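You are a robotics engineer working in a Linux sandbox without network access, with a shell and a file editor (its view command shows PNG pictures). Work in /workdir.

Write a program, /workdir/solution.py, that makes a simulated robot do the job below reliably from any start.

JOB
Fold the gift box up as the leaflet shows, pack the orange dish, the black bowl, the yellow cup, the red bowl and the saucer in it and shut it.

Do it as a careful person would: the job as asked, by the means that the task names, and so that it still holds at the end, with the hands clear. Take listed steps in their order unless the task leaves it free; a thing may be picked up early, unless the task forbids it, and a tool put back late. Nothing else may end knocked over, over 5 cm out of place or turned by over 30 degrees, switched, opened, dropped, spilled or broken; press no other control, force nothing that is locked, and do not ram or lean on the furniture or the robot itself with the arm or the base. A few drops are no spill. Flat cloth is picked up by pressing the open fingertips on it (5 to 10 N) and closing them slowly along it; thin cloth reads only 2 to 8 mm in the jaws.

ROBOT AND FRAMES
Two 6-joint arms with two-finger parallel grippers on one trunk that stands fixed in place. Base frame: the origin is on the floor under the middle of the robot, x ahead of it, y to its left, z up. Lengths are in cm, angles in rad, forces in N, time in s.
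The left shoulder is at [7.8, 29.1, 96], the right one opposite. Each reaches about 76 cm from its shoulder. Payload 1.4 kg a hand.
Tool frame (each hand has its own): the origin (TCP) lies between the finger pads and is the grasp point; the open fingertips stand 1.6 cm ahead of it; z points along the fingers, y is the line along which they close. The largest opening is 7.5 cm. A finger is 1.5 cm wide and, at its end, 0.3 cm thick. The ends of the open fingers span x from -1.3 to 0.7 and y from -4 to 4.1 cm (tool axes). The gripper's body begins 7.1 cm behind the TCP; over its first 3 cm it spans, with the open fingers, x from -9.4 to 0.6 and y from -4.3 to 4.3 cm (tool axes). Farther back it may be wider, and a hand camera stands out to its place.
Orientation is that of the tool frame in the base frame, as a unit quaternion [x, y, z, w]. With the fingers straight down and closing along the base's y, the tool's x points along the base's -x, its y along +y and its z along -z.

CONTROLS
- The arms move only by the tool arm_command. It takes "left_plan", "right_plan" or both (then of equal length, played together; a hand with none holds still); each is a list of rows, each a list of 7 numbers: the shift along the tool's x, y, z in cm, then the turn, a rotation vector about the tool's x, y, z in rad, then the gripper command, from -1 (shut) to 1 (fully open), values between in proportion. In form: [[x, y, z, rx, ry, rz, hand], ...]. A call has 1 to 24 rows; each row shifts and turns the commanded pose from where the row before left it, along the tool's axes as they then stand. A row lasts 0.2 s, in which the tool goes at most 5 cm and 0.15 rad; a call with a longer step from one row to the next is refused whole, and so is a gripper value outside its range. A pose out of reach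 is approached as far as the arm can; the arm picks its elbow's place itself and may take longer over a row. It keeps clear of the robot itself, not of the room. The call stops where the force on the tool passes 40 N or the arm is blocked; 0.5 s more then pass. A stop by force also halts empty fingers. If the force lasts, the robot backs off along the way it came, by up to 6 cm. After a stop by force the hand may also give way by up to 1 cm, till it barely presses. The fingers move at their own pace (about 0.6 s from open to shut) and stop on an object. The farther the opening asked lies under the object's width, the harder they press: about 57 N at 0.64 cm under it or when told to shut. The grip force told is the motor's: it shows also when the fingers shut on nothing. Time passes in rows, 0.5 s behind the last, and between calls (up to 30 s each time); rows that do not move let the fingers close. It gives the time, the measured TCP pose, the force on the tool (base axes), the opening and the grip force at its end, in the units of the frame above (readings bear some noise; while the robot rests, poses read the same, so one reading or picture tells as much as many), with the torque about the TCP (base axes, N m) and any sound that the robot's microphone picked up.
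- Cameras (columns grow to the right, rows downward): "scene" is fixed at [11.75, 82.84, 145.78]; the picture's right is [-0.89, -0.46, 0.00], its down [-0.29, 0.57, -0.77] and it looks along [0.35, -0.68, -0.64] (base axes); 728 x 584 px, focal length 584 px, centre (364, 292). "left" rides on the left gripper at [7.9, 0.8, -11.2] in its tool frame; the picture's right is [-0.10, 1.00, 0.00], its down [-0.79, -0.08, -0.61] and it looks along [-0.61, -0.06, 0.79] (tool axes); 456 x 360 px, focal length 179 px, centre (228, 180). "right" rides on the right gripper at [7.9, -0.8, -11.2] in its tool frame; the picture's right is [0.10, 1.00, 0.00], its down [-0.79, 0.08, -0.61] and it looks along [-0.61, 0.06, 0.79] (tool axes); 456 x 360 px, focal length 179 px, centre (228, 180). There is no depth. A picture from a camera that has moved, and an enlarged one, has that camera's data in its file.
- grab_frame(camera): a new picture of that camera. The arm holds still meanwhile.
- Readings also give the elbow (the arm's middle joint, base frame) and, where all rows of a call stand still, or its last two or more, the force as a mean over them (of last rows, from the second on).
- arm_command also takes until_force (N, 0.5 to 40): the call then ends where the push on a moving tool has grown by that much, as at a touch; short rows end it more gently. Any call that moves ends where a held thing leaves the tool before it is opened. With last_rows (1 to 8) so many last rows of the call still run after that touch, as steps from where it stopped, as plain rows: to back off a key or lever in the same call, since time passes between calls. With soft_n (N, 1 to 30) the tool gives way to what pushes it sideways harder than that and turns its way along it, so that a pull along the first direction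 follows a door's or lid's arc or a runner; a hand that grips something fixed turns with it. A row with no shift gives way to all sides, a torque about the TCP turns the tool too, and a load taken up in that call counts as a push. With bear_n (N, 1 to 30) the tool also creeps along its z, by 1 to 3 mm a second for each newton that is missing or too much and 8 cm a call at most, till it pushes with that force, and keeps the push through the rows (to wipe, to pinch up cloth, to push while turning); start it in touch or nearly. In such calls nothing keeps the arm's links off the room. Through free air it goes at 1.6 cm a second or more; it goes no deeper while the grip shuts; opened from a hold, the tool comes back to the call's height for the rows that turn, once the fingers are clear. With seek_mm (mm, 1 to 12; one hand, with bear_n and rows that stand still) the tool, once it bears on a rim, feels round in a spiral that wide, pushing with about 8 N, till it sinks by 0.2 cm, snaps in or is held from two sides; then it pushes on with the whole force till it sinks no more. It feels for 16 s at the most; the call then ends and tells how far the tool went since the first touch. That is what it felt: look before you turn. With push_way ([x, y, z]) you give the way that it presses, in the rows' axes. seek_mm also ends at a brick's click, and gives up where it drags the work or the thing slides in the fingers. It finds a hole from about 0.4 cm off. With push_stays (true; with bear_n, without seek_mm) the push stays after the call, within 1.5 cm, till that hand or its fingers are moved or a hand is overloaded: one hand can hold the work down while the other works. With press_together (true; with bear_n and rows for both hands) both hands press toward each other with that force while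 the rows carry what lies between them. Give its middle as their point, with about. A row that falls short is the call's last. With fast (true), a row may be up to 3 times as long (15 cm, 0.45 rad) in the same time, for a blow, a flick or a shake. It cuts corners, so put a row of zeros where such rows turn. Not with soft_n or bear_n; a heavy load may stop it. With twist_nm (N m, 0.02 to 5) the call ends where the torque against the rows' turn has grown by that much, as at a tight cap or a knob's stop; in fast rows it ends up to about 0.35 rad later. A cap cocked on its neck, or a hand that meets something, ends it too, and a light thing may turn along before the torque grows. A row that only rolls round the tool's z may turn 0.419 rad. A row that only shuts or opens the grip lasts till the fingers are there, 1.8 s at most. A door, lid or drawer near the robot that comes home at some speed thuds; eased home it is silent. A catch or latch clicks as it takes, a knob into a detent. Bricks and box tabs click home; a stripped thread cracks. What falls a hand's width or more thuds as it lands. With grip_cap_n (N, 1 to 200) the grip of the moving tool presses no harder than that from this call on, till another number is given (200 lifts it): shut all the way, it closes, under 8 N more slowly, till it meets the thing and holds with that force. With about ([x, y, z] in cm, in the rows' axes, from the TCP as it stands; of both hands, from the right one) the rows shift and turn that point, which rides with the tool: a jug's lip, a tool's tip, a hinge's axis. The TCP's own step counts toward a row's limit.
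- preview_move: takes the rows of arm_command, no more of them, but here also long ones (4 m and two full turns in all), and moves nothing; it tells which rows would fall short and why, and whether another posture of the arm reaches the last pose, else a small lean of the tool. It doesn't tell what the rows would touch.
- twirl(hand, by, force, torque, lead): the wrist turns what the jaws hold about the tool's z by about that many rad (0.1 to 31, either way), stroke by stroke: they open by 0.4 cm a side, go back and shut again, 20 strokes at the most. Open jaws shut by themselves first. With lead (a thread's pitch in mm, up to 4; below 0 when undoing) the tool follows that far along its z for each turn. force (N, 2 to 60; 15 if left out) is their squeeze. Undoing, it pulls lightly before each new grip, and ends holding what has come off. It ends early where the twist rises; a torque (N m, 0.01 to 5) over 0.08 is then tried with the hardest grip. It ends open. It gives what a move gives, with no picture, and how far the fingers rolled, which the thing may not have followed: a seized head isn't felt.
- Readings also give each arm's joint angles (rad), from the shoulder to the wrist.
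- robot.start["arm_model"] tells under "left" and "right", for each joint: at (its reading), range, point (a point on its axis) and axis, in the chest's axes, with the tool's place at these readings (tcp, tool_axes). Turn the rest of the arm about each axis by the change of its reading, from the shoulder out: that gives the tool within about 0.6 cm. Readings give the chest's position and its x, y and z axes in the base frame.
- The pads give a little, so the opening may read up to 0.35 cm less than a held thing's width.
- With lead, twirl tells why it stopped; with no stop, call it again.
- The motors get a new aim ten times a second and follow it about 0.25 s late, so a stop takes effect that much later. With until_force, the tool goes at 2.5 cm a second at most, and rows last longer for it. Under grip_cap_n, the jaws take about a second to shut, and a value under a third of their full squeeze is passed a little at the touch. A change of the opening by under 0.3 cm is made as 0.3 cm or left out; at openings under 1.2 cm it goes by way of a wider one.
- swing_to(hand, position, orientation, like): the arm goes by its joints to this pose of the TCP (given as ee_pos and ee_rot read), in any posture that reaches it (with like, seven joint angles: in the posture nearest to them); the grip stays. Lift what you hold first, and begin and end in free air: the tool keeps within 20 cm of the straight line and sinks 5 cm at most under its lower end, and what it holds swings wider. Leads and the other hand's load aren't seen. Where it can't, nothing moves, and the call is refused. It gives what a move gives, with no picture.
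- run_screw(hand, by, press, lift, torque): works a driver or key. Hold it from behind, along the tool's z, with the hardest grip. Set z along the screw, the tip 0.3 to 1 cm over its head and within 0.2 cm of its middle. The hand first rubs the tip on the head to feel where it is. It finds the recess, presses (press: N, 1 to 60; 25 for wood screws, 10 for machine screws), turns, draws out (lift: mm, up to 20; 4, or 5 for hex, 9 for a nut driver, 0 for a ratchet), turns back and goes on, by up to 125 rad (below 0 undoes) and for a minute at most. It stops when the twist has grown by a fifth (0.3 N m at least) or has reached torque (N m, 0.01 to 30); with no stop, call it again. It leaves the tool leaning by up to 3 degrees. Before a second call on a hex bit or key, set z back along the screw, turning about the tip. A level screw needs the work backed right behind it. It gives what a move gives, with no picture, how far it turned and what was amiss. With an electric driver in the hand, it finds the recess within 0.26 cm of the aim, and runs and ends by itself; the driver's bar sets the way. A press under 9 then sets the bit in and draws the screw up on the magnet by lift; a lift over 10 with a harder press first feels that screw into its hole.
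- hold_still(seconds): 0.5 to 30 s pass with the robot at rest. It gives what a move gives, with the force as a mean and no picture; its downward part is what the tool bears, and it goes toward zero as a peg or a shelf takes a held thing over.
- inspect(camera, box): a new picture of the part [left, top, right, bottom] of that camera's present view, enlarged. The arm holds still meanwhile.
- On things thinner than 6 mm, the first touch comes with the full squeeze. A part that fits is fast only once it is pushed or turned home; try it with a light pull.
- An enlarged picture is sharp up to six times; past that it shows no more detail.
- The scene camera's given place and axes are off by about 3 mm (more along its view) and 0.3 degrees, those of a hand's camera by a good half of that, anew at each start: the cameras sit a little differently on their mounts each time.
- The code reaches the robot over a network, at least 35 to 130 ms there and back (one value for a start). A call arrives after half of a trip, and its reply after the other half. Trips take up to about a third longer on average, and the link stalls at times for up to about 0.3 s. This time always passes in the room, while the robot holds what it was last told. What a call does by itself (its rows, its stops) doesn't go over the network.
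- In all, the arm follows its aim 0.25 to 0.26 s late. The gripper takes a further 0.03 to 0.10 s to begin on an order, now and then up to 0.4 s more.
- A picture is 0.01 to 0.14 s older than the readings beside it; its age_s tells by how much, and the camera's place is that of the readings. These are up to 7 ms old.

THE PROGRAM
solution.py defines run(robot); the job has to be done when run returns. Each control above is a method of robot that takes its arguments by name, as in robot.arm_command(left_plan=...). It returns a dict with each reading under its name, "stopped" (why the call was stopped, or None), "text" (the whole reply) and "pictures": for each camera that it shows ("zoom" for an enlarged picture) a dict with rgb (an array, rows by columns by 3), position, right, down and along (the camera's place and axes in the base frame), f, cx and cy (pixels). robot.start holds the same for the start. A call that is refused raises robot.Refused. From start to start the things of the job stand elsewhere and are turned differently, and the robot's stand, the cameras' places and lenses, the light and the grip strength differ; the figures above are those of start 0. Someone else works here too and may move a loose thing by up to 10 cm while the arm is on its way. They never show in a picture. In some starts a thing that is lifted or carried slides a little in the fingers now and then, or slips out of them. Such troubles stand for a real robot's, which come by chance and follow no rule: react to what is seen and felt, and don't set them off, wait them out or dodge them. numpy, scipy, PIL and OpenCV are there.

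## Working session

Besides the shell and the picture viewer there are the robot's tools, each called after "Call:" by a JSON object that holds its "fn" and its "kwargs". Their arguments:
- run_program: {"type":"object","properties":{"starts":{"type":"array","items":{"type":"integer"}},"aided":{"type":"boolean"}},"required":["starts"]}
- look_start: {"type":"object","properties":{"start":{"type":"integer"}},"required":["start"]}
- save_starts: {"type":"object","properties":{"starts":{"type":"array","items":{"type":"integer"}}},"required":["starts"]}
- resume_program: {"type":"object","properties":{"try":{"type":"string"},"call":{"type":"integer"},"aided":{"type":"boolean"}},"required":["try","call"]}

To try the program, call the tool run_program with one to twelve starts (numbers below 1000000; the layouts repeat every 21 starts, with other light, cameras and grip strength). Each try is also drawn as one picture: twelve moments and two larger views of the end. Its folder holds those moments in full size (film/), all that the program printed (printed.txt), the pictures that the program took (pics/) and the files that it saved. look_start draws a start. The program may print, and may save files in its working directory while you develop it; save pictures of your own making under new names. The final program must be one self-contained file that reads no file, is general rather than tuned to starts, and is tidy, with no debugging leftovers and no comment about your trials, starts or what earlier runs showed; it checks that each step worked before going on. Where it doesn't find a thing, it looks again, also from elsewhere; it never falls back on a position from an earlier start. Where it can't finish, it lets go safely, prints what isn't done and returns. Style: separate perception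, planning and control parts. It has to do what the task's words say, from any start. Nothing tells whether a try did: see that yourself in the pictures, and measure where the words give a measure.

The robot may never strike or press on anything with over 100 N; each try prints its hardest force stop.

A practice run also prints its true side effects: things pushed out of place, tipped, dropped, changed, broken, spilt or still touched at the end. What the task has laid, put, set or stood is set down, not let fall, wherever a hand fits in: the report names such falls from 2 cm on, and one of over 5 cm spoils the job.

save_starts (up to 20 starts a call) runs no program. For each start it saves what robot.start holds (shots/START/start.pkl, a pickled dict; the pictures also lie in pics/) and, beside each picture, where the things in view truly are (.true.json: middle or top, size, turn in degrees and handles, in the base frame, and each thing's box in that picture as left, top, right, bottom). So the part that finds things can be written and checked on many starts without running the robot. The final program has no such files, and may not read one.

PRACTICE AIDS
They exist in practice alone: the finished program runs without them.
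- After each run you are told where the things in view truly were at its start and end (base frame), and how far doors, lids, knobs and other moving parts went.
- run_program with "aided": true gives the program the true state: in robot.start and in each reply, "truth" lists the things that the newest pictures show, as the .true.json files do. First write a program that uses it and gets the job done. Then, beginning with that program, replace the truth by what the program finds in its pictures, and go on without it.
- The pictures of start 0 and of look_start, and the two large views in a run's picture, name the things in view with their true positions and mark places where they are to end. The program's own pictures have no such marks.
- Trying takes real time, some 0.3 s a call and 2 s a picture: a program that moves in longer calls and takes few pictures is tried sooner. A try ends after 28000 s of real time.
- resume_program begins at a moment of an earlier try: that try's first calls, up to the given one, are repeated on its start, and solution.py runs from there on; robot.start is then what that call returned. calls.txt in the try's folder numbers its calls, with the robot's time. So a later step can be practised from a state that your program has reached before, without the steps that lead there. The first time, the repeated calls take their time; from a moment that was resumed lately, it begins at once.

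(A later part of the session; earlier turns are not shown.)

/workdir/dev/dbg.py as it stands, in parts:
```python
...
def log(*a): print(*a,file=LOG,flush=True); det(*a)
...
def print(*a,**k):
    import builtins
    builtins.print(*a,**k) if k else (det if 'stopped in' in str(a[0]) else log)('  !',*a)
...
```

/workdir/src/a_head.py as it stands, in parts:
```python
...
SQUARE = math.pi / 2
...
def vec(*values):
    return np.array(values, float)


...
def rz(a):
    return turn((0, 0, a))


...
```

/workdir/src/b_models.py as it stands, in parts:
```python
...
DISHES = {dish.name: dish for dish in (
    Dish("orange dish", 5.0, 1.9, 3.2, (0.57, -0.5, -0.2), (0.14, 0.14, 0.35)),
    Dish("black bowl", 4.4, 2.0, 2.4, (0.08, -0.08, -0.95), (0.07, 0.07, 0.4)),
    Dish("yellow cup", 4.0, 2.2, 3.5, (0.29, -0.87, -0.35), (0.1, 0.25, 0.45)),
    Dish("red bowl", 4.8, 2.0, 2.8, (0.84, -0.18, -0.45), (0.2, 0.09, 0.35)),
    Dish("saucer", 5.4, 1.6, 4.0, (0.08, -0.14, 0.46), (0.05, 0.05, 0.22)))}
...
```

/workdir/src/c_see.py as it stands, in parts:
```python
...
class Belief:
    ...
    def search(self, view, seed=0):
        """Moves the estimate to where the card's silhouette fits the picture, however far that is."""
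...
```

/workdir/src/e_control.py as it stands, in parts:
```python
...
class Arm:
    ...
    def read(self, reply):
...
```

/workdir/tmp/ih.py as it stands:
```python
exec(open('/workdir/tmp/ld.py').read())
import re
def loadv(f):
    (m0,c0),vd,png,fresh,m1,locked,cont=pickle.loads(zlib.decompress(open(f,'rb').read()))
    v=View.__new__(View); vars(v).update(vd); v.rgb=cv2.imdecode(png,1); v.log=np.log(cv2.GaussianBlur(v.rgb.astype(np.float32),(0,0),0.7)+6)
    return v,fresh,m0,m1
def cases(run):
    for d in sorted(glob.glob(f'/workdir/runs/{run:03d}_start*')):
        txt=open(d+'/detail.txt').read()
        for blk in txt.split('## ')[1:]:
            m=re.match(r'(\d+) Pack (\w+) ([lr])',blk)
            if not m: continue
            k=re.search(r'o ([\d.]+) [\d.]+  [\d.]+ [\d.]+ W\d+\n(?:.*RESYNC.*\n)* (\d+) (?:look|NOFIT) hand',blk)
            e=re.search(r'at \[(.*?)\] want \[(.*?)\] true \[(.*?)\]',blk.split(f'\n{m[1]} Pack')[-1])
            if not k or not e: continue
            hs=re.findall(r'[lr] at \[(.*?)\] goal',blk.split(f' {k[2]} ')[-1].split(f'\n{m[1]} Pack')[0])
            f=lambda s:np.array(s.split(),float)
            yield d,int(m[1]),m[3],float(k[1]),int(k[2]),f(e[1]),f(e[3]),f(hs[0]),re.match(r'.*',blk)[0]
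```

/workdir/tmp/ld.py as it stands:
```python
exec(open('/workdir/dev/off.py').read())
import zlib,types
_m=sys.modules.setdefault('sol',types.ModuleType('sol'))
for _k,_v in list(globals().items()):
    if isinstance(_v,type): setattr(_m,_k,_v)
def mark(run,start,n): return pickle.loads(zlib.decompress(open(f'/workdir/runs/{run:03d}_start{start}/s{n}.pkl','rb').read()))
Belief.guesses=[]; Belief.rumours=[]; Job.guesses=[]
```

```bash
cd /workdir; sed -n '/^CARD *=/,/^class Box/p' src/b_models.py | head -120; cat > tmp/pk.py <<'E'
exec(open('/workdir/tmp/ld.py').read())
import re
for run in map(int,sys.argv[1:]):
  for d in sorted(glob.glob(f'/workdir/runs/{run:03d}_start*')):
    ls=[l for l in open(d+'/log.txt') if re.match(r'\d+ Shut',l)]
    if not ls: continue
    n=int(ls[0].split()[0])
    try: _,T,job=mark(run,int(d.split('start')[1]),n)
    except Exception as e: continue
    b=job.box; c=vec(*T['gift box']['centre']); 
    ex=[]
    for k,dish in DISHES.items():
        p=(vec(*T[k]['centre'])-c)@b.rot; ex.append((abs(p[0])+dish.radius,p[1]-dish.radius,p[1]+dish.radius))
    ex=np.array(ex); print(d[-11:],ex[:,0].max().round(1),ex[:,1].min().round(1),ex[:,2].max().round(1),len(ls),re.search(r'bw.*?lid \S+',ls[-1])[0] if re.search(r'bw.*?lid \S+',ls[-1]) else ls[-1][-60:].strip())
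E
python3 tmp/pk.py 85 86 87
```

```text
CARD = 0.3
TABLE_FRICTION = 0.4
CREASE_STRENGTH = 1.2           # N cm for each cm of a crease that yields
CREASE_YIELD = 13 * DEG         # a crease keeps nothing of a fold up to this angle
CREASE_KEEPS = 0.655            # and about this share of what goes beyond it
SIDE_LIMIT = 142 * DEG          # the sides fold no farther


class Panel:
    def __init__(self, name, parent, hinge, outward, outline):
        self.name, self.parent = name, parent
        self.hinge = vec(*hinge, 0)
        self.outward = vec(*outward, 0)
        self.axis = np.cross(self.outward, UP)
        self.outline = np.array(outline, float)
        self.length = float(((self.outline - hinge) @ outward).max())
        self.strength = CREASE_STRENGTH * np.ptp((self.outline - hinge) @ self.axis[:2])


def mirrored(half):
    return half + [(-x, y) for x, y in half[::-1]]


def blank_panels():
    """The panels of the blank as it lies flat, parents first."""
    panels = [
        Panel("floor", None, (0, 0), (0, 1), mirrored([(8.15, -8.67), (8.15, 8.66)])),
        Panel("front wall", "floor", (0, -8.67), (0, -1), mirrored([(8.33, -8.67), (8.33, -13.77)])),
        Panel("wall top", "front wall", (0, -13.77), (0, -1), mirrored([(7.9, -13.77), (7.9, -14.45)])),
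        Panel("inner wall", "wall top", (0, -14.45), (0, -1),
              mirrored([(7.9, -14.45), (7.6, -19.33), (6.25, -19.33), (6.1, -19.65), (2.9, -19.65),
                        (2.75, -19.33)])),
        Panel("back wall", "floor", (0, 8.66), (0, 1), mirrored([(8.17, 8.66), (8.17, 13.74)])),
        Panel("lid", "back wall", (0, 13.74), (0, 1), mirrored([(7.7, 13.74), (7.7, 30.05)])),
        Panel("flap", "lid", (0, 30.05), (0, 1), mirrored([(7.25, 30.05), (6.05, 34.3)])),
    ]
    for side, s in (("near", -1), ("far", 1)):
        for name, parent, hinge, outward, outline in (
                ("side", "floor", (8.15, 0), (1, 0),
                 [(8.15, -8.32), (13.27, -8.32), (13.27, 8.32), (8.15, 8.32)]),
                ("front ear", side + " side", (10.8, -8.32), (0, -1),
                 [(8.48, -8.32), (13.07, -8.32), (13.07, -12.35), (12.1, -14.3), (8.48, -14.3)]),
                ("back ear", side + " side", (10.8, 8.32), (0, 1),
                 [(8.48, 8.32), (13.07, 8.32), (13.07, 12.2), (12.1, 14.1), (8.48, 14.1)]),
                ("wing", "lid", (7.7, 22), (1, 0),
                 [(7.7, 29.38), (12.0, 27.75), (12.0, 19.1), (11.1, 17.3), (10.3, 16.05),
                  (9.44, 15.1), (8.6, 14.6), (7.7, 14.44)])):
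            panels.append(Panel(f"{side} {name}", parent, (s * hinge[0], hinge[1]),
                                (s * outward[0], outward[1]), [(s * x, y) for x, y in outline]))
    return {p.name: p for p in panels}


PANELS = blank_panels()
NAMES = list(PANELS)
SLOTS = [[(s * x, y) for x, y in ((2.67, -7.8), (6.34, -7.8), (6.34, -8.25), (2.67, -8.25))]
         for s in (-1, 1)]


FRONT, LID = ["front wall", "wall top", "inner wall"], ["back wall", "lid"]       # creases that turn together


def chain_of(name):
    return next((chain for chain in (FRONT, LID) if name in chain), [name])


def creases_of(name):
    return ["wall top", "inner wall"] if name == "inner wall" else [name]


def kept_angle(peak):
    """The angle that a panel springs back to from its farthest fold."""
    return CREASE_KEEPS * max(0.0, peak - CREASE_YIELD)


def crease_moment(name, angle, rest):
    """What it takes to hold a panel at an angle, when it lay at rest at another."""
    return PANELS[name].strength * min(1.0, (angle - rest) / (rest / CREASE_KEEPS + CREASE_YIELD - rest))


class Box:
086_start17 6.0 -6.0 7.8 1 bw 90 lid 89/92
086_start22 6.4 -6.3 7.4 1 bw 90 lid 89/92
086_start25 6.4 -7.1 7.8 2 bw 86 lid 81/82
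086_start30 6.6 -6.3 7.5 3 bw 89 lid 90/93
086_start32 6.6 -5.9 7.5 1 bw 90 lid 89/92
086_start34 6.2 -6.1 8.2 1 bw 89 lid 90/92
086_start35 6.2 -6.0 7.4 1 bw 90 lid 90/93
086_start36 6.2 -6.8 7.4 1 bw 89 lid 90/92
086_start39 6.2 -6.8 7.2 1 bw 89 lid 92/92
087_start21 6.0 -6.5 7.4 1 bw 90 lid 90/92
087_start33 6.2 -6.2 7.6 1 bw 88 lid 89/92
087_start37 5.9 -5.8 7.7 1 bw 89 lid 90/92
087_start44 6.6 -6.4 7.7 1 bw 90 lid 90/92
087_start45 6.3 -6.7 7.7 5 bw 88 lid 90/92
087_start47 7.9 -8.1 7.3 1 bw 87 lid 85/85
087_start48 6.5 -6.7 7.3 1 bw 89 lid 89/92
087_start49 6.1 -6.4 7.1 1 bw 90 lid 89/92
087_start50 6.2 -6.4 8.0 1 bw 89 lid 89/94
087_start52 6.5 -6.2 7.9 1 bw 91 lid 87/93
087_start61 6.2 -5.9 7.7 1 bw 89 lid 90/92
087_start62 6.4 -6.1 7.5 1 bw 89 lid 90/92
```

```bash
cd /workdir; tail -8 runs/086_start25/log.txt | cut -c1-200; grep -E 'Shut|Press' runs/087_start45/log.txt runs/086_start30/log.txt | cut -c1-180;  awk '/^## [0-9]+ Shut/{p=1} p' runs/086_start25/detail.txt | cut -c1-150 | head -48
```

```text
541 Pack bb r(1.3,0.4) 34s 44,0,1(e0.2)   at None want [ 3.7 -3.8] true [ 3.1 -4.9  1.3] tilt 0 
565 Pack yc r(0.8,0.0) 34s 44,0,1(e0.2)   at [-3.4 -3.6  0.3] want [-3.6 -3.7] true [-3.8 -3.6  1.4] tilt 0 
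585 Pack rb l(3.9,0.0) 41s 44,-0,1(e0.2)   at [3.6 5.3 0.3] want [3.8 5. ] true [3.5 5.5 1.3] tilt 0 
605 Pack saucer l(4.7,0.4) 44s 44,-0,1(e0.2)   at [0.3 0.8 0.3] want [0.2 0.3] true [0.2 1.2 1.1] tilt 0 
626 Shut lid l(0.0,-1.0,0.0,-0.8) 75s 44,0,3(e0.2) bw 40 lid 32±2/27  
655 Shut lid l(-3.0,-1.0,0.0,-0.8) 69s 44,-0,2(e0.1) bw 86 lid 81/82 flap 75/92  nofit[664]
682 Press lid l(4.2) 38s 45,-0,2(e0.3) bw 92 lid 91/88 flap 75/91  
end 691 t1597 wall 2137
runs/087_start45/log.txt:725 Shut lid l(0.0,-1.0,0.0,-0.8) 35s 44,-4,0(e3.6) bw 38 lid 0/-0  nofit[732, 733, 734, 735]
runs/087_start45/log.txt:737 Shut lid l(0.0,-1.0,0.0,-0.6) 29s 44,-4,0(e1.0) bw 38 lid -0/-0 flap 79/68  nofit[739, 744, 745, 746]
runs/087_start45/log.txt:770 Shut lid l(-3.0,-1.0,0.0,-0.8) 30s 44,-7,3(e3.5) bw 39 lid 1/-0  nofit[776, 777, 778, 779]
runs/087_start45/log.txt:792 Shut lid l(-3.0,-1.0,0.0,-0.6) 120s 44,-5,4(e0.5) bw 25/29 lid 3±3/-2  nofit[794, 800, 801, 802, 821]
runs/087_start45/log.txt:844 Shut lid l(0.0,-1.0,-0.2,-0.6) 62s 43,-4,5(e0.7) bw 88 lid 90/92 flap 73/87  
runs/086_start30/log.txt:660 Shut lid l(0.0,-1.0,0.0,-0.8) 21s 44,0,1(e0.2) bw 36 lid -0/-0  nofit[669, 670, 671]
runs/086_start30/log.txt:688 Shut lid l(0.0,-1.0,0.0,-0.6) 16s 44,-0,1(e0.4) bw 36 lid -0/-1  nofit[696, 697, 698]
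runs/086_start30/log.txt:727 Shut lid l(-3.0,-1.0,0.0,-0.8) 62s 43,-0,1(e0.3) bw 89 lid 90/93 flap 70/87  
## 626 Shut lid l(0.0,-1.0,0.0,-0.8) ((3.5, -8.33), array([0., 0., 0.]), 3.141592653589793)
  628 RESYNC r [ -7. -13.  41. -15.  21.  -1.]
 629 look hand sh0.85/86/0 44,-0,1(e0.2) bw 36/37 flap 76 ffe 83/90 Fw 96
   631 r at [ 3.6 -8.3  3.6] goal [ 3.5 -8.3  3.4] drot [-0. -0.  0.] F [ -0.   0. -11.] o 0.9 54.0  3.7 0.05 W12
 633 look hand sh0.73/45/5 44,-0,1(e0.2) bw 37 flap 76/78 Fw 96/100
   636 l at [-0.2  2.9 16.8] goal [-0.   2.8 16.9] drot [-0.  1.  0.] F [ 0. -2. -2.] o 0.0 0.2  0.8 0.02 W5
   637 r at [ 3.7 -9.3  3.4] goal [ 3.5 -8.8  3.5] drot [ 0. -0. -0.] F [-0.  2. -4.] o 1.46 18.3  2.4 0.05 W10
   638 l at [ 0.2 -0.6 11.5] goal [-0.  -1.2  9.7] drot [-2.  2.  1.] F [ 1. -6. -7.] o 0.0 0.0  3.2 0.06 W9
   639 l at [ 0.2 -0.6 11.4] goal [-0.  -1.2  9.7] drot [-2.  2.  1.] F [ 1. -5. -8.] o 0.0 0.0  3.5 0.07 W10
   640 STOP row 15 (right hand): the held thing left the tool; 
   641 l at [ 0.4 -0.3  9.7] goal [-0.  -1.2  9.7] drot [1. 0. 1.] F [-0. -3. -4.] o 0.0 0.1  2.1 0.03 W8
   642 r at [  3.9 -11.7   2.2] goal [ 3.5 -8.8  3.5] drot [-6. -1. -1.] F [-1.  4.  1.] o 1.76 0.8  2.7 0.09 W6
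   643 l at [ 0.4 -0.3  9.8] goal [ 0.  -1.5  9. ] drot [0. 1. 1.] F [ 0. -5. -6.] o 0.0 0.0  3.2 0.05 W13
   644 l at [ 0.4 -0.3  9.7] goal [-0.  -1.7  8.2] drot [0. 1. 1.] F [ 1. -7. -8.] o 0.0 0.0  3.9 0.05 W14
   645 l at [ 0.4 -0.4  9.7] goal [-0.  -1.9  7.4] drot [-0.  1.  1.] F [ 2. -8. -9.] o 0.0 0.0  4.7 0.07 W18
   646 l at [ 0.4 -0.4  9.7] goal [-0.  -1.9  7.4] drot [-0.  1.  2.] F [  1.  -8. -10.] o 0.0 0.0  5.2 0.09 W18
   647 l at [ 0.4 -0.5  9.7] goal [-0.  -1.9  7.4] drot [-1.  2.  2.] F [  1.  -8. -13.] o 0.0 0.2  6.2 0.12 W20
   648 l at [ 0.4 -0.5  9.7] goal [-0.  -1.9  7.4] drot [-1.  2.  2.] F [  1.  -8. -15.] o 0.0 0.0  7.3 0.16 W23
   649 l at [ 0.4 -0.5  9.7] goal [-0.  -1.9  7.4] drot [-1.  2.  2.] F [  1.  -8. -17.] o 0.0 0.1  8.3 0.20 W24
   650 l at [ 0.4 -0.6  9.8] goal [-0.  -1.9  7.4] drot [-1.  2.  1.] F [  1.  -8. -19.] o 0.0 0.1  9.4 0.23 W25
   652 r at [  3.1 -14.9   9.5] goal [  3.5 -15.2   9.8] drot [ 0.  1. -0.] F [ 0. -1.  1.] o 2.49 0.0  1.3 0.03 W4
 654 look hand sh0.82/112/7 44,0,2(e0.2) bw 43 lid 26/27 flap 76/79 Fw 96/100
 655 look scene sh0.90/179/6 44,0,3(e0.2) bw 40 lid 32±2/27 flap 76/79 Fw 96/100
626 Shut lid l(0.0,-1.0,0.0,-0.8) 75s 44,0,3(e0.2) bw 40 lid 32±2/27  
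## 655 Shut lid l(-3.0,-1.0,0.0,-0.8) ((0, -8.33), array([0., 0., 0.]), 3.141592653589793)
 658 look hand sh0.79/85/1 44,0,3(e0.2) bw 40/42 lid 32 flap 76 Fw 96
  659 RESYNC r [ -3. -15.  31. -13.  -4.  -5.]
   662 r at [ 0.2 -8.2  3.8] goal [-0.  -8.3  3.4] drot [ 0. -1.  0.] F [-0. -0. -8.] o 0.87 54.2  3.7 0.06 W11
 664 NOFIT hand sh0.68/49/2 44,0,3(e0.3) bw 40 lid 32/27 flap 76/79 Fw 96/100
 665 look scene sh0.92/173/19 44,0,3(e0.3) bw 42 lid 29/27 flap 75/79 Fw 96/100
   667 l at [-3.2  3.3 16.7] goal [-3.   3.5 16.9] drot [ 0.  0. -0.] F [ 0. -0.  0.] o 0.0 0.1  0.6 0.00 W2
   668 r at [ 0.1 -8.6  3.4] goal [-0.  -8.8  3.5] drot [-0. -0. -0.] F [-0. -1. -2.] o 2.13 1.7  2.4 0.05 W5
   669 l at [-3.1 -1.3  9.7] goal [-3.  -1.2  9.7] drot [-0. -0. -0.] F [-0.  0. -1.] o 0.0 0.0  1.4 0.04 W4
   670 l at [-3.1 -0.9  9.3] goal [-3.  -1.2  9.7] drot [ 1. -0.  0.] F [-0. -0. -1.] o 0.0 0.1  1.4 0.04 W3
   671 r at [ 0.  -8.7  3.5] goal [-0.  -8.8  3.5] drot [ 1.  0. -0.] F [ 0. -0. -2.] o 1.82 0.7  1.5 0.05 W2
   672 l at [-3.2 -1.1  9.3] goal [-3.  -1.5  9. ] drot [0. 0. 0.] F [ 0. -1. -3.] o 0.0 0.0  2.1 0.04 W6
   673 l at [-3.  -1.3  8.1] goal [-3.  -1.7  8.2] drot [1. 0. 0.] F [ 0. -1. -3.] o 0.0 0.0  2.0 0.05 W5
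   674 l at [-3.  -1.4  7.2] goal [-3.  -1.9  7.4] drot [1. 1. 0.] F [ 0. -1. -4.] o 0.0 0.1  1.7 0.04 W4
   675 l at [-3.  -1.3  7. ] goal [-3.  -1.9  7.4] drot [1. 0. 0.] F [-0. -1. -4.] o 0.0 0.0  1.1 0.05 W4
   676 r at [ -0.2 -15.    9.7] goal [ -0.  -15.2   9.8] drot [ 0. -0.  0.] F [-0. -1.  1.] o 2.49 0.1  0.9 0.01 W2
   677 l at [-3.  -1.9  6.9] goal [-3.  -2.1  5.5] drot [-1.  0. -0.] F [ 1. -3. -8.] o 0.0 0.1  4.6 0.11 W12
   678 l at [-3.  -2.   6.8] goal [-3.  -2.1  5.5] drot [-1.  1. -0.] F [  1.  -3. -12.] o 0.0 0.1  6.5 0.18 W15
 682 look hand sh0.86/50/3 44,-0,2(e0.1) lid 81/82 flap 75/92 Fw 96/90
655 Shut lid l(-3.0,-1.0,0.0,-0.8) 69s 44,-0,2(e0.1) bw 86 lid 81/82 flap 75/92  nofit[664]
## 682 Press lid l(4.2) None
 685 look hand sh0.73/37/2 44,-0,2(e0.2) lid 82/82 flap 75/92 Fw 96/90
   686 l at [-2.8 -4.3  6.6] goal [-3.  -4.   5.4] drot [-1. -1. -0.] F [  0.  -1. -14.] o 0.0 0.1  7.5 0.19 W16
  688 RESYNC l [ -1. -19.  47. -32.   4.   3.]
```

```bash
cd /workdir; sed -n '/^class Task/,/^class Drag/p' src/d_plan.py | head -170; sed -n '/^class Seat/,/^class Lift/p;/^class Shoehorn/,/^class Grasp/p' src/d_plan.py
```

```text
class Task:
    """Something for one hand to do, in one of several styles.

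    goals() gives the hand's main poses and shapes() the box's at each of them, touched the panels
    that the fingers may meet, and support() the points that need the table under them.  The planner
    sets way, and holder if the other hand has to hold the box.
    """

    name, touched, hands = "box", [], tuple(HANDS)
    chain, RESULTS = (), ()     # creases that turn together; rows of their likely angles and spread afterwards, in degrees
    holding = way = holder = taken = None
    tries = 14
    brush = 0.0         # how far the hand may push the card aside
    shifts = ()         # other places that the box takes meanwhile, in its own frame

    def __str__(self):
        return f"{type(self).__name__.lower()} the {self.name}"

    def shapes(self, box):
        return [box]

    def support(self, box, style):
        return [box.point((0, 0, 0))]

    def ready(self, goal, distance):
        """Where the hand waits before its first goal."""
        return unloaded(goal).but(distance * UP)

    def kind_of(self, style):
        """What styles have in common that would fail alike."""
        return str(style)

    def blindness(self, goal, points):
        """What it costs if points block the view that the hand's camera needs at a goal."""
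        return 0.0

    def guesses(self, box, spread=0):
        """The shapes that the task may leave, each with its creases' spreads; with a spread, also the one it began with."""
        if not self.chain or (box.locked and self.chain == FRONT):
            return []
        rows = [*self.RESULTS] + [(*(box.angles[name] / DEG for name in self.chain), spread)] * (spread > 0)
        return [(box.copy(**dict(zip(self.chain, vec(*row) * DEG))), dict.fromkeys(self.chain, row[-1] * DEG)) for row in rows]


class Hold(Task):
    """Presses the box onto the table with shut fingers."""

    opening, hover = 0.0, 1.0

    def __init__(self, spots, press):
        self.spots, self.press = spots, press

    def ready(self, goal, distance):
        return unloaded(goal).but(distance * UP, opening=self.opening)

    def styles(self, box):
        leans = [vec(0, 0, 0)] + [rz(a) @ vec(22 * DEG, 0, 0) for a in np.arange(8) * 45 * DEG]
        lying = card_points(box.placed(0, 0, 0))
        lying = cKDTree(lying[lying[:, 2] < TABLE + 0.4, :2])
        spots = [spot for spot in self.spots if lying.query(spot)[0] < 0.9]
        return itertools.product(spots, leans, np.arange(6) * 60 * DEG)

    def awkwardness(self, style):
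        return 0.5 * np.linalg.norm(style[1])

    def support(self, box, style):
        return [box.point((*style[0], 0))]

    def goals(self, box, style):
        spot, lean, spin = style
        rot = box.rot @ turn(lean) @ axes(-UP, rz(spin)[:, 0])
        return [Goal(box.point((*spot, CARD)), rot, TIP, 0.0, -self.press * UP)]


class Steady(Hold):
    """Keeps the box from sliding and tipping, with the front wall between the jaws."""

    touched = ["front wall", "wall top", "inner wall", "near front ear", "far front ear"]
    opening, hover = 2.6, 0.0

    def __init__(self, press=8.0):
        super().__init__([(x, -8.33) for x in (-4, 0, 4)], press)

    def styles(self, box):
        return itertools.product(self.spots, [vec(0, lean, 0) for lean in LEANS], (0, math.pi))

    def goals(self, box, style):
        spot, lean, spin = style
        rot = box.rot @ turn(lean) @ axes(-UP, rz(spin)[:, 0])
        return [Goal(box.point((*spot, 3.4)), rot, TIP, 0.0, -self.press * UP)]


class Drag(Hold):
class Seat(Roll):
    """Presses on the top of the front wall till the tabs are right home."""

    HEIGHT, RESULTS = 5.4, Tuck.RESULTS

    def styles(self, box):
        return itertools.product((-3, 0, 3), (1, -1), LEANS[2:-2])

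    def support(self, box, style):
        return [box.point((style[0], -8, 0))]

    def shapes(self, box):
        return [box]

    def outcome(self, box):
        box = with_front(box, 90, 90, 90)
        box.locked = True
        return box

    def goals(self, box, style):
        along, flip, lean = style
        return [Goal(box.point((along, -8.15, self.HEIGHT)), box.rot @ ry(lean) @ axes(-UP, (0, flip, 0)),
                     TIP, 0.0, -20 * UP)]


class Lift(Fold):
class Shoehorn(Steady):
    """Holds the front wall and leans away from the lid, so that the flap lands on the inner finger.

    As the hand rolls up again, that finger guides the flap in behind the wall.
    """

    touched = Steady.touched + ["flap"]
    WIDE, STEEP = 48 * DEG, 24 * DEG

    def styles(self, box):
        return itertools.product([(x, -8.33) for x in (-3.5, 0, 3.5)], [vec(0, lean, 0) for lean in LEANS[2:-2]],
                                 (0, math.pi))

    def snug(self, lean):
        """The opening at which the inner finger lies on the wall's top."""
        return 0.98 * math.cos(lean) + 1.9 * math.sin(lean)

    def leaning(self, box, style, lean, slack=0.0, press=0.0):
        """The outer fingertip stays on the wall's face."""
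        upright, opening = super().goals(box, style)[0].rot, self.snug(lean) + slack
        outer = vec(0, -np.sign(upright[:, 1] @ box.rot[:, 1]), 0)
        return Goal(box.point((style[0][0], -8.82, 3.45)), turn(box.rot[:, 0] * lean) @ upright,
                    TIP + outer * opening / 2, opening, -press * UP)

    def goals(self, box, style):
        wide, steep = (self.leaning(box, style, lean) for lean in (self.WIDE, self.STEEP))
        return 3 * super().goals(box, style) + [wide, wide, steep, wide.backed(4)]


class Shut(Push):
    """Pushes the raised lid over and down."""

    holding = Shoehorn()
    UPRIGHT = 118 * DEG         # up to here the lid would tip the box if that weren't held fast
    LANDED, GUIDED = 157 * DEG, 170 * DEG
    RESULTS = (90, 90, 2), (80, 75, 8), (60, 40, 10)

    def __init__(self):
        super().__init__(math.pi)

    def outcome(self, box):
        return box.copy(**{"back wall": SQUARE, "lid": SQUARE, "flap": SQUARE})

    def angles(self, box):
        first = self.rest(box)
        return [first, max(first, 95 * DEG), max(first, self.UPRIGHT), 138 * DEG, self.LANDED, 166 * DEG, self.peak]


class Press(Hold):
    """Presses a lid home that has sprung up a little."""

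    name, touched, chain, RESULTS = "lid", ["lid", "flap"], LID, Shut.RESULTS

    def __init__(self):
        super().__init__([(x, -4) for x in (-3, 0, 3)], 12.0)

    def outcome(self, box):
        return Shut().outcome(box)

    def shapes(self, box):
        return [self.outcome(box)]

    def goals(self, box, style):
        return [super().goals(box, style)[0].but(5.1 * UP)]


class Grasp(Task):
```

```bash
cd /workdir; ls runs/086_start25 | grep -v '^[vos][0-9]'; cat > tmp/pk2.py <<'E'
exec(open('/workdir/tmp/ih.py').read())
for run,s,first in((86,25,600),(87,47,690),(87,21,655)):
    d=f'/workdir/runs/{run:03d}_start{s}'
    for f in sorted(glob.glob(d+'/v*.pkl')):
        if int(f[-8:-4])<first: continue
        v,T,m0,m1=loadv(f); t=T.get('gift box')
        if not t: continue
        c=vec(*t['centre']); R=rz(math.radians(t['yaw'])-round((math.radians(t['yaw'])-m1[56])/SQUARE)*SQUARE)
        print(run,s,f[-8:-4],{k[:3]:((vec(*T[k]['centre'])-c)@R).round(1).tolist() for k in DISHES if k in T},{k[9:]:(x.get('now'),x['centre'][2]) for k,x in T.items() if k[9:] in('lid','back wall','lid flap','wall top','inner wall','front wall')})
E
python3 tmp/pk2.py | cut -c1-330
```

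```text
calls.txt
detail.txt
film
film.png
log.txt
pics
printed.txt
solution.py
86 25 0619 {'ora': [-3.9, 4.5, 1.1], 'bla': [3.2, -5.0, 1.2], 'yel': [-3.7, -3.6, 1.3], 'red': [3.7, 5.3, 1.2], 'sau': [-0.1, 1.3, 7.1]} {'wall top': (87.6, 79.3), 'inner wall': (91.6, 76.8), 'front wall': (89.4, 76.7), 'back wall': (37.0, 75.7)}
86 25 0629 {'ora': [-3.9, 4.5, 1.1], 'bla': [3.2, -5.0, 1.2], 'yel': [-3.7, -3.6, 1.3], 'red': [3.7, 5.3, 1.2], 'sau': [0.3, 1.1, 1.0]} {'wall top': (87.6, 79.3), 'inner wall': (91.6, 76.8), 'front wall': (89.4, 76.7), 'back wall': (37.0, 75.7)}
86 25 0633 {'ora': [-3.9, 4.5, 1.1], 'bla': [3.2, -5.0, 1.2], 'yel': [-3.6, -3.6, 1.3], 'red': [3.7, 5.3, 1.2], 'sau': [0.4, 1.1, 1.0]} {'wall top': (87.3, 79.3), 'inner wall': (93.2, 76.8), 'front wall': (89.7, 76.7), 'lid flap': (78.4, 88.8), 'lid': (-0.5, 82.0)}
86 25 0654 {'ora': [-5.6, -2.0, 1.1], 'bla': [3.4, -5.6, 1.2], 'yel': [-3.4, -5.9, 1.3], 'red': [5.1, -1.3, 1.2], 'sau': [-0.3, -2.6, 1.0]} {'wall top': (90.9, 79.2), 'front wall': (89.4, 76.7), 'inner wall': (88.3, 76.7), 'lid flap': (79.0, 94.0), 'lid': (27.3, 85.2)}
86 25 0655 {'ora': [-5.6, -2.0, 1.1], 'bla': [3.4, -5.6, 1.2], 'yel': [-3.4, -5.9, 1.3], 'red': [5.1, -1.3, 1.2], 'sau': [-0.3, -2.6, 1.0]} {'wall top': (90.9, 79.2), 'front wall': (89.4, 76.7), 'inner wall': (88.3, 76.7), 'lid flap': (79.0, 94.0), 'lid': (27.3, 85.2)}
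86 25 0658 {'ora': [-5.6, -2.0, 1.1], 'bla': [3.4, -5.6, 1.2], 'yel': [-3.4, -5.9, 1.3], 'red': [5.1, -1.3, 1.2], 'sau': [-0.3, -2.6, 1.0]} {'wall top': (90.9, 79.2), 'inner wall': (88.3, 76.7), 'front wall': (89.4, 76.7), 'back wall': (42.4, 75.9)}
86 25 0664 {'ora': [-5.6, -2.0, 1.1], 'bla': [3.4, -5.6, 1.2], 'yel': [-3.4, -5.9, 1.3], 'red': [5.1, -1.3, 1.2], 'sau': [-0.3, -2.6, 1.0]} {'wall top': (90.2, 79.2), 'inner wall': (90.3, 76.7), 'front wall': (89.7, 76.7), 'lid flap': (78.9, 94.0), 'lid': (27.2, 85.3)}
86 25 0665 {'ora': [-5.6, -2.0, 1.1], 'bla': [3.4, -5.6, 1.2], 'yel': [-3.4, -5.9, 1.3], 'red': [5.1, -1.3, 1.2], 'sau': [-0.3, -2.6, 1.0]} {'wall top': (90.2, 79.2), 'inner wall': (90.3, 76.7), 'front wall': (89.8, 76.7), 'lid flap': (78.9, 94.0), 'lid': (27.2, 85.3)}
86 25 0682 {'ora': [-5.3, -1.4, 1.1], 'bla': [3.3, -5.6, 1.2], 'yel': [-3.6, -5.7, 1.3], 'red': [4.8, -1.4, 1.2], 'sau': [-0.4, -2.6, 1.0]} {'lid flap': (92.0, 80.5), 'wall top': (89.2, 79.3), 'front wall': (89.4, 76.7), 'inner wall': (90.0, 76.7), 'lid': (81.8, 80.9)}
86 25 0685 {'ora': [-5.3, -1.4, 1.1], 'bla': [3.3, -5.6, 1.2], 'yel': [-3.6, -5.7, 1.3], 'red': [4.8, -1.4, 1.2], 'sau': [-0.4, -2.6, 1.0]} {'lid flap': (92.0, 80.5), 'lid': (81.8, 80.9), 'wall top': (89.2, 79.3), 'inner wall': (90.0, 76.7), 'front wall': (89.4, 76.7)}
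86 25 0690 {'ora': [-5.3, -1.4, 1.1], 'bla': [3.3, -5.6, 1.2], 'yel': [-3.6, -5.4, 1.5], 'red': [4.7, -1.3, 1.2], 'sau': [-0.3, -2.5, 1.0]} {'lid': (87.6, 80.0), 'wall top': (88.7, 79.3), 'lid flap': (90.6, 78.6), 'inner wall': (90.5, 76.7), 'front wall': (89.4, 76.7)}
87 47 0698 {'ora': [3.6, -4.0, 1.1], 'bla': [-5.7, -5.9, 1.8], 'yel': [-3.7, 5.0, 1.3], 'red': [3.4, 4.9, 1.2], 'sau': [-0.4, -0.1, 1.0]} {'wall top': (84.3, 79.3), 'inner wall': (94.8, 76.8), 'front wall': (89.5, 76.7), 'lid flap': (74.6, 89.0)}
87 47 0702 {'ora': [3.6, -4.0, 1.1], 'bla': [-5.6, -5.9, 1.7], 'yel': [-3.7, 4.9, 1.3], 'red': [3.4, 4.8, 1.2], 'sau': [-0.4, -0.1, 1.0]} {'wall top': (84.3, 79.3), 'inner wall': (96.2, 76.8), 'front wall': (90.0, 76.7), 'lid flap': (74.6, 88.9), 'lid': (-0.5, 82.1)}
87 47 0703 {'ora': [3.6, -4.0, 1.1], 'bla': [-5.6, -5.9, 1.7], 'yel': [-3.7, 4.9, 1.3], 'red': [3.4, 4.8, 1.2], 'sau': [-0.4, -0.1, 1.0]} {'wall top': (84.3, 79.3), 'inner wall': (96.2, 76.8), 'front wall': (90.0, 76.7), 'lid flap': (74.6, 88.9), 'lid': (-0.5, 82.1)}
87 47 0704 {'ora': [3.6, -4.0, 1.1], 'bla': [-5.6, -5.9, 1.7], 'yel': [-3.7, 4.9, 1.3], 'red': [3.4, 4.8, 1.2], 'sau': [-0.4, -0.1, 1.0]} {'wall top': (84.3, 79.3), 'inner wall': (96.2, 76.8), 'front wall': (90.0, 76.7), 'lid flap': (74.6, 88.9), 'lid': (-0.5, 82.1)}
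87 47 0723 {'ora': [3.6, -4.2, 1.1], 'bla': [-5.7, -5.6, 1.2], 'yel': [-3.8, 4.9, 1.3], 'red': [3.3, 4.9, 1.2], 'sau': [-0.4, -0.1, 1.0]} {'wall top': (83.6, 79.3), 'lid flap': (91.6, 79.4), 'front wall': (89.5, 76.7), 'inner wall': (95.5, 76.8), 'lid': (85.2, 80.4)}
87 21 0667 {'ora': [3.1, -4.0, 1.1], 'bla': [-3.8, -3.8, 1.2], 'yel': [2.6, 4.6, 1.3], 'red': [-3.7, 5.0, 8.4], 'sau': [6.3, 41.1, 0.7]} {'back wall': (38.0, 75.7), 'lid': (-0.2, 82.3), 'wall top': (85.4, 79.3)}
87 21 0687 {'ora': [3.1, -4.0, 1.1], 'bla': [-3.8, -3.8, 1.2], 'yel': [2.6, 4.6, 1.3], 'red': [-3.6, 5.0, 1.2], 'sau': [-0.7, 1.0, 8.0]} {'wall top': (85.4, 79.3), 'inner wall': (93.7, 76.8), 'front wall': (89.5, 76.7), 'back wall': (38.0, 75.7)}
87 21 0697 {'ora': [3.1, -4.0, 1.1], 'bla': [-3.8, -3.8, 1.2], 'yel': [2.6, 4.6, 1.3], 'red': [-3.6, 5.0, 1.2], 'sau': [-0.8, 0.9, 1.0]} {'wall top': (85.4, 79.3), 'inner wall': (93.7, 76.8), 'front wall': (89.5, 76.7)}
87 21 0703 {'ora': [3.0, -4.1, 1.1], 'bla': [-3.8, -3.7, 1.1], 'yel': [2.7, 4.6, 1.2], 'red': [-3.6, 5.1, 1.1], 'sau': [-0.8, 0.9, 0.9]} {'lid flap': (73.9, 89.0), 'wall top': (85.2, 79.3), 'inner wall': (95.3, 76.8), 'front wall': (89.5, 76.7), 'lid': (-0.4, 82.2)}
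87 21 0704 {'ora': [3.0, -4.1, 1.1], 'bla': [-3.8, -3.7, 1.1], 'yel': [2.7, 4.6, 1.2], 'red': [-3.6, 5.1, 1.1], 'sau': [-0.8, 0.9, 0.9]} {'lid flap': (73.9, 89.0), 'wall top': (85.2, 79.3), 'inner wall': (95.3, 76.8), 'front wall': (89.5, 76.7), 'lid': (-0.4, 82.2)}
87 21 0722 {'ora': [3.1, -4.2, 1.1], 'bla': [-3.8, -3.8, 1.2], 'yel': [2.7, 4.7, 1.3], 'red': [-3.6, 5.1, 1.2], 'sau': [-0.8, 0.8, 1.0]} {'wall top': (85.0, 79.3), 'front wall': (89.5, 76.7), 'lid flap': (87.4, 77.2), 'inner wall': (94.1, 76.8), 'lid': (92.3, 79.3)}
```

```bash
cd /workdir; sed -n '/^class Planner/,$p' src/d_plan2.py; sed -n '/^def card_points/,/^class Dish/p' src/b_models.py
```

```text
class Planner:
    DRAG_COST, PARK_COST, RETRY_COST, CLOSED = 1.5, 1.5, 0.6, 30.0
    GRID = np.stack(np.meshgrid(np.arange(26, 57, 3), np.arange(-24, 13, 4), np.arange(-40, 41, 10) * DEG,
                                indexing="ij"), -1)

    def __init__(self, room):
        self.room = room
        self.maps = {}
        self.attempts, self.tried = Counter(), Counter()    # of tasks, and of their ways
        self.here = Counter()                               # of tasks since the box was last moved

    # ---- One task ----

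    def room_margin(self, balls):
        centres, radii = balls
        return np.minimum(platform_margin(balls), (self.room.leaflet_distance(centres) - radii).min(-1) - 0.5)

    def in_the_way(self, balls, names):
        """For each dish, whether an arm comes too near it; the last axes of the balls are goal, ball and place."""
        centres, radii = balls
        return [(self.room.dish_distance(name, centres) - radii).min((-1, -2)) < 0.8 for name in names]

    def ways(self, task, box, shapes, shifts=()):
        """The ways in which a hand keeps clear of the box itself, the least awkward first."""
        box = box.placed(0, 0, 0)
        clouds = [raised_points(shape.placed(0, 0, 0), task.touched) for shape in shapes]
        points = clouds[0][0]
        tall = cKDTree(points) if len(clouds) == 1 and (points[:, 2] > TABLE + 10).any() else None
        ways = []
        for style in task.styles(box):
            goals = task.goals(box, style)
            margin = task.brush + min(hand_margin(goal, *cloud) for goal, cloud in zip(itertools.cycle(goals), clouds))
            if margin > 0:
                cost = task.awkwardness(style) + strain(margin) + task.blindness(goals[0], points)
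                support = task.support(box, style)
                for shifted in (box.placed(*shift) for shift in shifts):
                    goals, support = goals + task.goals(shifted, style), support + task.support(shifted, style)
                for hand in task.hands:
                    kind = str(task), hand, task.kind_of(style)
                    ways.append(Way(hand, style, kind, goals, support, cost + self.RETRY_COST * self.tried[kind], tall))
        return sorted(ways, key=lambda way: way.cost)

    def note(self, task):
        """Should a task be needed again, other ways and places than those it has had are the better."""
        self.attempts[str(task)] += 1
        if isinstance(task, (Drag, Slide)):
            self.here.clear()
        else:
            self.here[str(task)] += 1
            self.tried.update(way.kind for way in (task.way, task.taken) if way)

    def rate(self, way, places, index, dishes=()):
        """Of the places with some indices, those where a way is open; its cost and the arm's balls there.

        The balls are those of the arm as it lies and as it is commanded.
        """
        rots = place_rotations(places[index])
        q = inverse(way.hand, at_places(way.tcps, places[index]), rots[:, None] @ way.rots)
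        margin = np.minimum(posture_margin(q).min(1),
                            self.room.table_margin(at_places(way.support, places[index])).min(1) * 2 - 2)
        index, rots, q, margin = (array[margin > 0] for array in (index, rots, q, margin))
        if len(index) == 0:
            return index, margin, None
        lag = give(way.hand, q, at_places(way.points, places[index]), way.forces @ rots.swapaxes(1, 2),
                   way.moments @ rots.swapaxes(1, 2))
        lying, commanded = (arm_balls(way.hand, posture, way.opening) for posture in (q, q + lag))
        margins = [10 * joint_margin(q + lag), 20 * (0.28 - np.linalg.norm(lag[..., 3:], axis=-1)),
                   5 * (1.25 - overreach(way.hand, q, lag)), self.room_margin(lying), platform_margin(commanded)]
        if way.tall:
            local = (lying[0][..., -10:, :] - (places[index] * vec(1, 1, 0))[:, None, None]) @ rots[:, None]
            margins.append((way.tall.query(local, distance_upper_bound=10)[0] - lying[1][-10:]).min(-1))
        cost = way.cost + strain(np.minimum(margin, np.min(margins, (0, 2))))
        cost = cost + self.PARK_COST * 2 * sum(self.in_the_way(lying, dishes))
        return index, cost, (np.concatenate([lying[0], commanded[0]], 2), np.tile(lying[1], 2))

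    def best(self, task, box, places, depth, dishes=()):
        """For each place the least cost of a task, with the worker's and the holder's way.

        Holders are sought for that many of each hand's best ways.
        """
        shapes, everywhere = task.shapes(box), np.arange(len(places))
        costs = {hand: np.full((len(places), depth), math.inf) for hand in HANDS}
        workers = {hand: np.full((len(places), depth), None) for hand in HANDS}
        centres = {}
        for way in self.ways(task, box, shapes, task.shifts):
            known = costs[way.hand]
            index, cost, balls = self.rate(way, places, everywhere[known.max(1) > way.cost], dishes)
            better = cost < known[index].max(1)
            if better.any():
                slots = index[better], known[index[better]].argmax(1)
                centres.setdefault(way.hand, np.zeros((*known.shape, *balls[0].shape[1:])))[slots] = balls[0][better]
                known[slots], workers[way.hand][slots] = cost[better], way
        total, chosen = np.full(len(places), math.inf), np.full((len(places), 2), None)

        def offer(index, cost, hand, holder):
            better = cost.min(1) < total[index]
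            index, slots = index[better], cost[better].argmin(1)
            total[index], chosen[index, 0], chosen[index, 1] = cost[better].min(1), workers[hand][index, slots], holder

        if not task.holding:
            for hand in HANDS:
                offer(everywhere, costs[hand], hand, None)
        for holder in self.ways(task.holding, box, shapes, task.shifts) if task.holding else ():
            hand = OTHER[holder.hand]
            index, cost, balls = self.rate(holder, places, everywhere[costs[hand].min(1) + holder.cost < total], dishes)
            if len(index):
                gaps = balls_gap((centres[hand][index], balls[1]), (balls[0][:, None], balls[1])).min(-1)
                offer(index, costs[hand][index] + cost[:, None] + strain(gaps / 2 - 1.2), hand, holder)
        return total, chosen

    def choose(self, task, box):
        """Gives a task its best way where the box stands; returns the cost."""
        cost, chosen = self.best(task, box, box.place[None], 12 if task.holding else 1, list(self.room.dishes))
        task.way, task.holder = chosen[0]
        return cost[0]

    def by_grip(self, task, box):
        """The best cost and way of grasping a dish, for each hand and grip."""
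        others, found = [name for name in self.room.dishes if name != task.name], {}
        for way in self.ways(task, box, task.shapes(box)):
            key = way.hand, task.grip(way.style)
            if way.cost < found.get(key, [math.inf])[0]:
                cost = self.rate(way, box.place[None], np.arange(1), others)[1].min(initial=math.inf)
                if cost < found.get(key, [math.inf])[0]:
                    found[key] = cost, way
        return found

    def choose_transfer(self, task, box):
        """Gives a task that moves a dish its best ways of taking it and of putting it down; returns the cost."""
        takes = self.by_grip(task.taking(box, self.room.dishes[task.name]), box)
        puts = self.by_grip(task, box)
        options = [(takes[key][0] + puts[key][0], takes[key][1], puts[key][1]) for key in takes if key in puts]
        cost, task.taken, task.way = min(options, key=lambda row: row[0], default=(math.inf, None, None))
        return cost

    def parking(self, name, box, path=()):
        """The task of putting a dish within easy reach, clear of the box where it is and where it will go."""
        card = at_places(card_points(box.placed(0, 0, 0))[::3], np.array([box.place, *path]))
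        spots = level_grid(vec(45, 0, TABLE), (24, 66), 2.0).reshape(-1, 3)
        clearance = cKDTree(card.reshape(-1, 3)[:, :2]).query(spots[:, :2])[0] - DISHES[name].radius
        margins = [clearance - 3, self.room.table_margin(spots) - 4.5, self.room.leaflet_distance(spots) - 9,
                   np.linalg.norm(spots - self.room.dishes[name], axis=1) - 5]
        margins += [self.room.dish_distance(other, spots) - 6.5 for other in self.room.dishes if other != name]
        chosen = []
        for hand in HANDS:
            merit = (np.minimum(clearance, 14) - 0.3 * np.abs(np.linalg.norm((spots - arm_base(hand))[:, :2], axis=1) - 42)
                     - 0.06 * np.linalg.norm(spots - self.room.dishes[name], axis=1))
            merit[np.min(margins, 0) < 0] = -math.inf
            for _ in range(2):
                if merit.max() > -math.inf:
                    chosen.append(spots[merit.argmax()])
                    merit[np.linalg.norm(spots - chosen[-1], axis=1) < 8] = -math.inf
        for kind in (Park, Draw):
            task = kind(name, [box.local(spot) for spot in chosen])
            if self.choose_transfer(task, box) < math.inf:
                return task
        del self.room.dishes[name]
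        raise Setback(f"the {name} can't be moved")

    # ---- The whole job ----

    def remaining(self, box):
        """The tasks that are left, each with the box as it should be by then."""
        tasks = []
        while task := next_task(box, self.attempts):
            if isinstance(task, Pack) and task.name in self.room.dishes:
                task.hands = [min(HANDS, key=lambda hand: np.linalg.norm(self.room.dishes[task.name] - arm_base(hand)))]
            tasks.append((task, box))
            box = task.outcome(box)
        return tasks

    def standing_room(self, box, places):
        """Where the box has its floor on the table and is clear of the leaflet and the robot."""
        floor = np.column_stack([PANELS["floor"].outline, [TABLE] * 4])
        card = at_places(card_points(box.placed(0, 0, 0))[::5], places)
        return ((self.room.table_margin(at_places(floor, places)).min(1) > 0.8)
                & (self.room.leaflet_distance(card).min(1) > 1.5) & (card[..., 0].min(1) > PLATFORM_FRONT + 1))

    def cost_map(self, task, box, anew=False):
        """A task's cost at each place of the grid, with a share of the cost round it, as the box may slide."""
        key = str(task), tuple(task.hands)
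        if anew or key not in self.maps:
            places = self.GRID.reshape(-1, 3)
            cost, free = np.full(len(places), self.CLOSED), self.standing_room(box, places)
            cost[free] = np.minimum(self.best(task, box, places[free], 2 if task.holding else 1)[0], self.CLOSED)
            around = uniform_filter(np.minimum(cost, cost.min() + 5).reshape(self.GRID.shape[:3]), 3, mode="nearest")
            self.maps[key] = cost + 0.3 * np.maximum(0, around.ravel() - cost)
        return self.maps[key]

    def swept_dishes(self, box, path):
        """The dishes that the box would meet on a path, or that its raised lid would keep the hands from."""
        card = at_places(card_points(box.placed(0, 0, 0))[::2], path[::-2])
        berth = np.full(card.shape[:2], 2.5)
        berth[0, card[0, :, 2] > TABLE + 8] = 9.0
        return [name for name in self.room.dishes if (self.room.dish_distance(name, card * vec(1, 1, 0)) < berth).any()]

    def dragging(self, box, path):
        """The cost and the task of taking the box along a path of places."""
        task = Slide() if box.locked else Drag()
        task.path = path
        task.shifts = (path[[len(path) // 2, -1]] - box.place) @ box.rot
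        return self.choose(task, box), task

    def relocation(self, box, tasks, cost_here):
        """The task of moving the box, if the rest of the job is the easier for it."""
        places, later = self.GRID.reshape(-1, 3), 0.0
        for task, shape in tasks[:0:-1]:
            later = later + self.cost_map(task, shape)
            later = np.minimum(later, later.min() + self.DRAG_COST + 1)
        apart = np.linalg.norm((places - box.place) * vec(1, 1, 20), axis=1)
        now = self.cost_map(*tasks[0], anew=cost_here > 2.5)
        failures = self.here[str(tasks[0][0])]
        best_total, best = min(cost_here + failures, self.CLOSED + 5) + (later + 0 * apart)[apart.argmin()], None
        totals = np.where((apart > 2 + failures) & (now < self.CLOSED), now + later + self.DRAG_COST + 0.04 * apart, math.inf)
        options = []
        for k in np.argsort(totals)[:120]:
            path = path_between(box.place, places[k])
            if totals[k] < best_total and self.standing_room(box, path[len(path) // 2:]).all():
                options.append((totals[k] + self.PARK_COST * len(self.swept_dishes(box, path)), path))
        for total, path in sorted(options, key=lambda row: row[0])[:20]:
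            if total + 0.5 < best_total:
                cost, task = self.dragging(box, path)
                if total + cost / 2 < best_total:
                    best_total, best = total + cost / 2, task
        return best

    def plan(self, box):
        """The next task with its ways: one of the job's, or moving the box or a dish to make room for it."""
        tasks = self.remaining(box)
        if not tasks:
            return None
        task = tasks[0][0]
        cost = self.choose(task, box)
        drag = self.relocation(box, tasks, cost)
        if drag:
            for name in self.swept_dishes(box, drag.path):
                return self.parking(name, box, drag.path)
            task = drag
        elif cost == math.inf:
            raise Setback(f"no hand can {task}")
        elif isinstance(task, Pack):
            return task if self.choose_transfer(task, box) < cost + 4 else self.parking(task.name, box)
        elif isinstance(task, Lift):
            for name in self.swept_dishes(Push().outcome(box), box.place[None]):
                return self.parking(name, box)
        for way in filter(None, (task.way, task.holder)):
            balls = self.rate(way, box.place[None], np.arange(1))[2]
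            lying = balls[0][:, :, :len(balls[1]) // 2], balls[1][:len(balls[1]) // 2]
            for name, near in zip(self.room.dishes, self.in_the_way(lying, self.room.dishes)):
                if near[0]:
                    return self.parking(name, box, drag.path if drag else ())
        return task

    # ---- Routes and lookouts ----

    def clearance(self, hand, opening, shapes, other_balls, held=None):
        """A function that tells how clear of everything an arm is in its postures, whichever shape the box has."""
        tree = cKDTree(np.vstack([raised_points(box)[0] for box in shapes] + [shapes[0].point((0, 0, 0))]))

        def margins(q):
            centres, radii = balls = arm_balls(hand, q, opening)
            distances = [centres[..., 2] - TABLE, tree.query(centres, distance_upper_bound=15)[0]]
            distances += [self.room.dish_distance(name, centres) for name in self.room.dishes if name != held]
            return np.min([self.room_margin(balls), (np.min(distances, 0) - radii).min(-1),
                           balls_gap(balls, other_balls) - 2], 0)

        return margins

    def route(self, hand, start, end, margins):
        """Goals that take a hand from one posture to another, clear of everything."""
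        def lifted(q, height):
            tcp, rot = forward(hand, q)
            raised = inverse(hand, tcp + height * UP, rot)
            return raised if posture_margin(raised) > -0.5 else q - vec(0, height / 50, 0, 0, 0, 0)

        if joint_margin(end) < -0.05:
            raise Setback(f"the {hand} hand's goal is out of reach")
        generator = np.random.default_rng(0)
        ends = np.minimum(margins(np.array([start, end])), 2.5) - 0.3
        for attempt in range(600):
            height = (0, 4, 8, 14, 20)[attempt % 5]
            vias = [start, lifted(start, height), lifted(end, height), end]
            if attempt >= 5:
                via = (vias[1] + vias[2]) / 2 + generator.normal(size=6) * min(0.6, 0.1 + attempt / 300)
                if posture_margin(via) < 0:
                    continue
                vias.insert(2, via)
            path = np.array([a + part * (b - a) for a, b in zip(vias, vias[1:])
                             for part in steps(0, 1, 0.07 / (np.abs((b - a) * vec(1, 1, 1, 0.6, 0.6, 0.6)).max() + 1e-6))])
            tcps, rots = forward(hand, path)
            wanted = np.min([ends[k] + 0.3 * np.linalg.norm(tcps - forward(hand, q)[0], axis=1)
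                             for k, q in enumerate((start, end))], 0)
            if (margins(path) >= np.minimum(wanted, 2.5)).all():
                return [Goal(tcp + rot @ TIP, rot) for tcp, rot in zip(tcps, rots)]
        raise Setback(f"no clear route for the {hand} hand")

    def lookout(self, hand, target, bearing, margins):
        """A goal from which the hand's camera sees a point, if it can from a bearing off the arm's own."""
        own = math.atan2(*(target - arm_base(hand))[1::-1])
        for distance, part, lean in itertools.product((33, 40, 48), (1, 0.5, 0), vec(0, 15, -15, 30, 45) * DEG):
            rot = rz(own + part * bearing) @ ry(-lean) @ DOWN
            goal = Goal(target, rot, CAMERA_PLACE + distance * CLEAR_SIGHT, FULL_OPENING)
            q = inverse(hand, goal.tcp, rot)
            if posture_margin(q) > 0.5 and margins(q) > 3:
                return goal.but(point=goal.tcp + rot @ TIP, at=TIP)
        return None
def card_points(box):
    frames = box.frames()
    rots, shifts = (np.array([frames[name][k] for name in NAMES]) for k in (0, 1))
    return np.einsum("nij,nj->ni", rots[CARD_PANEL], CARD_POINT) + shifts[CARD_PANEL]


# ======================================================================================
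# Models: the dishes and the leaflet
# ======================================================================================

class Dish:
```

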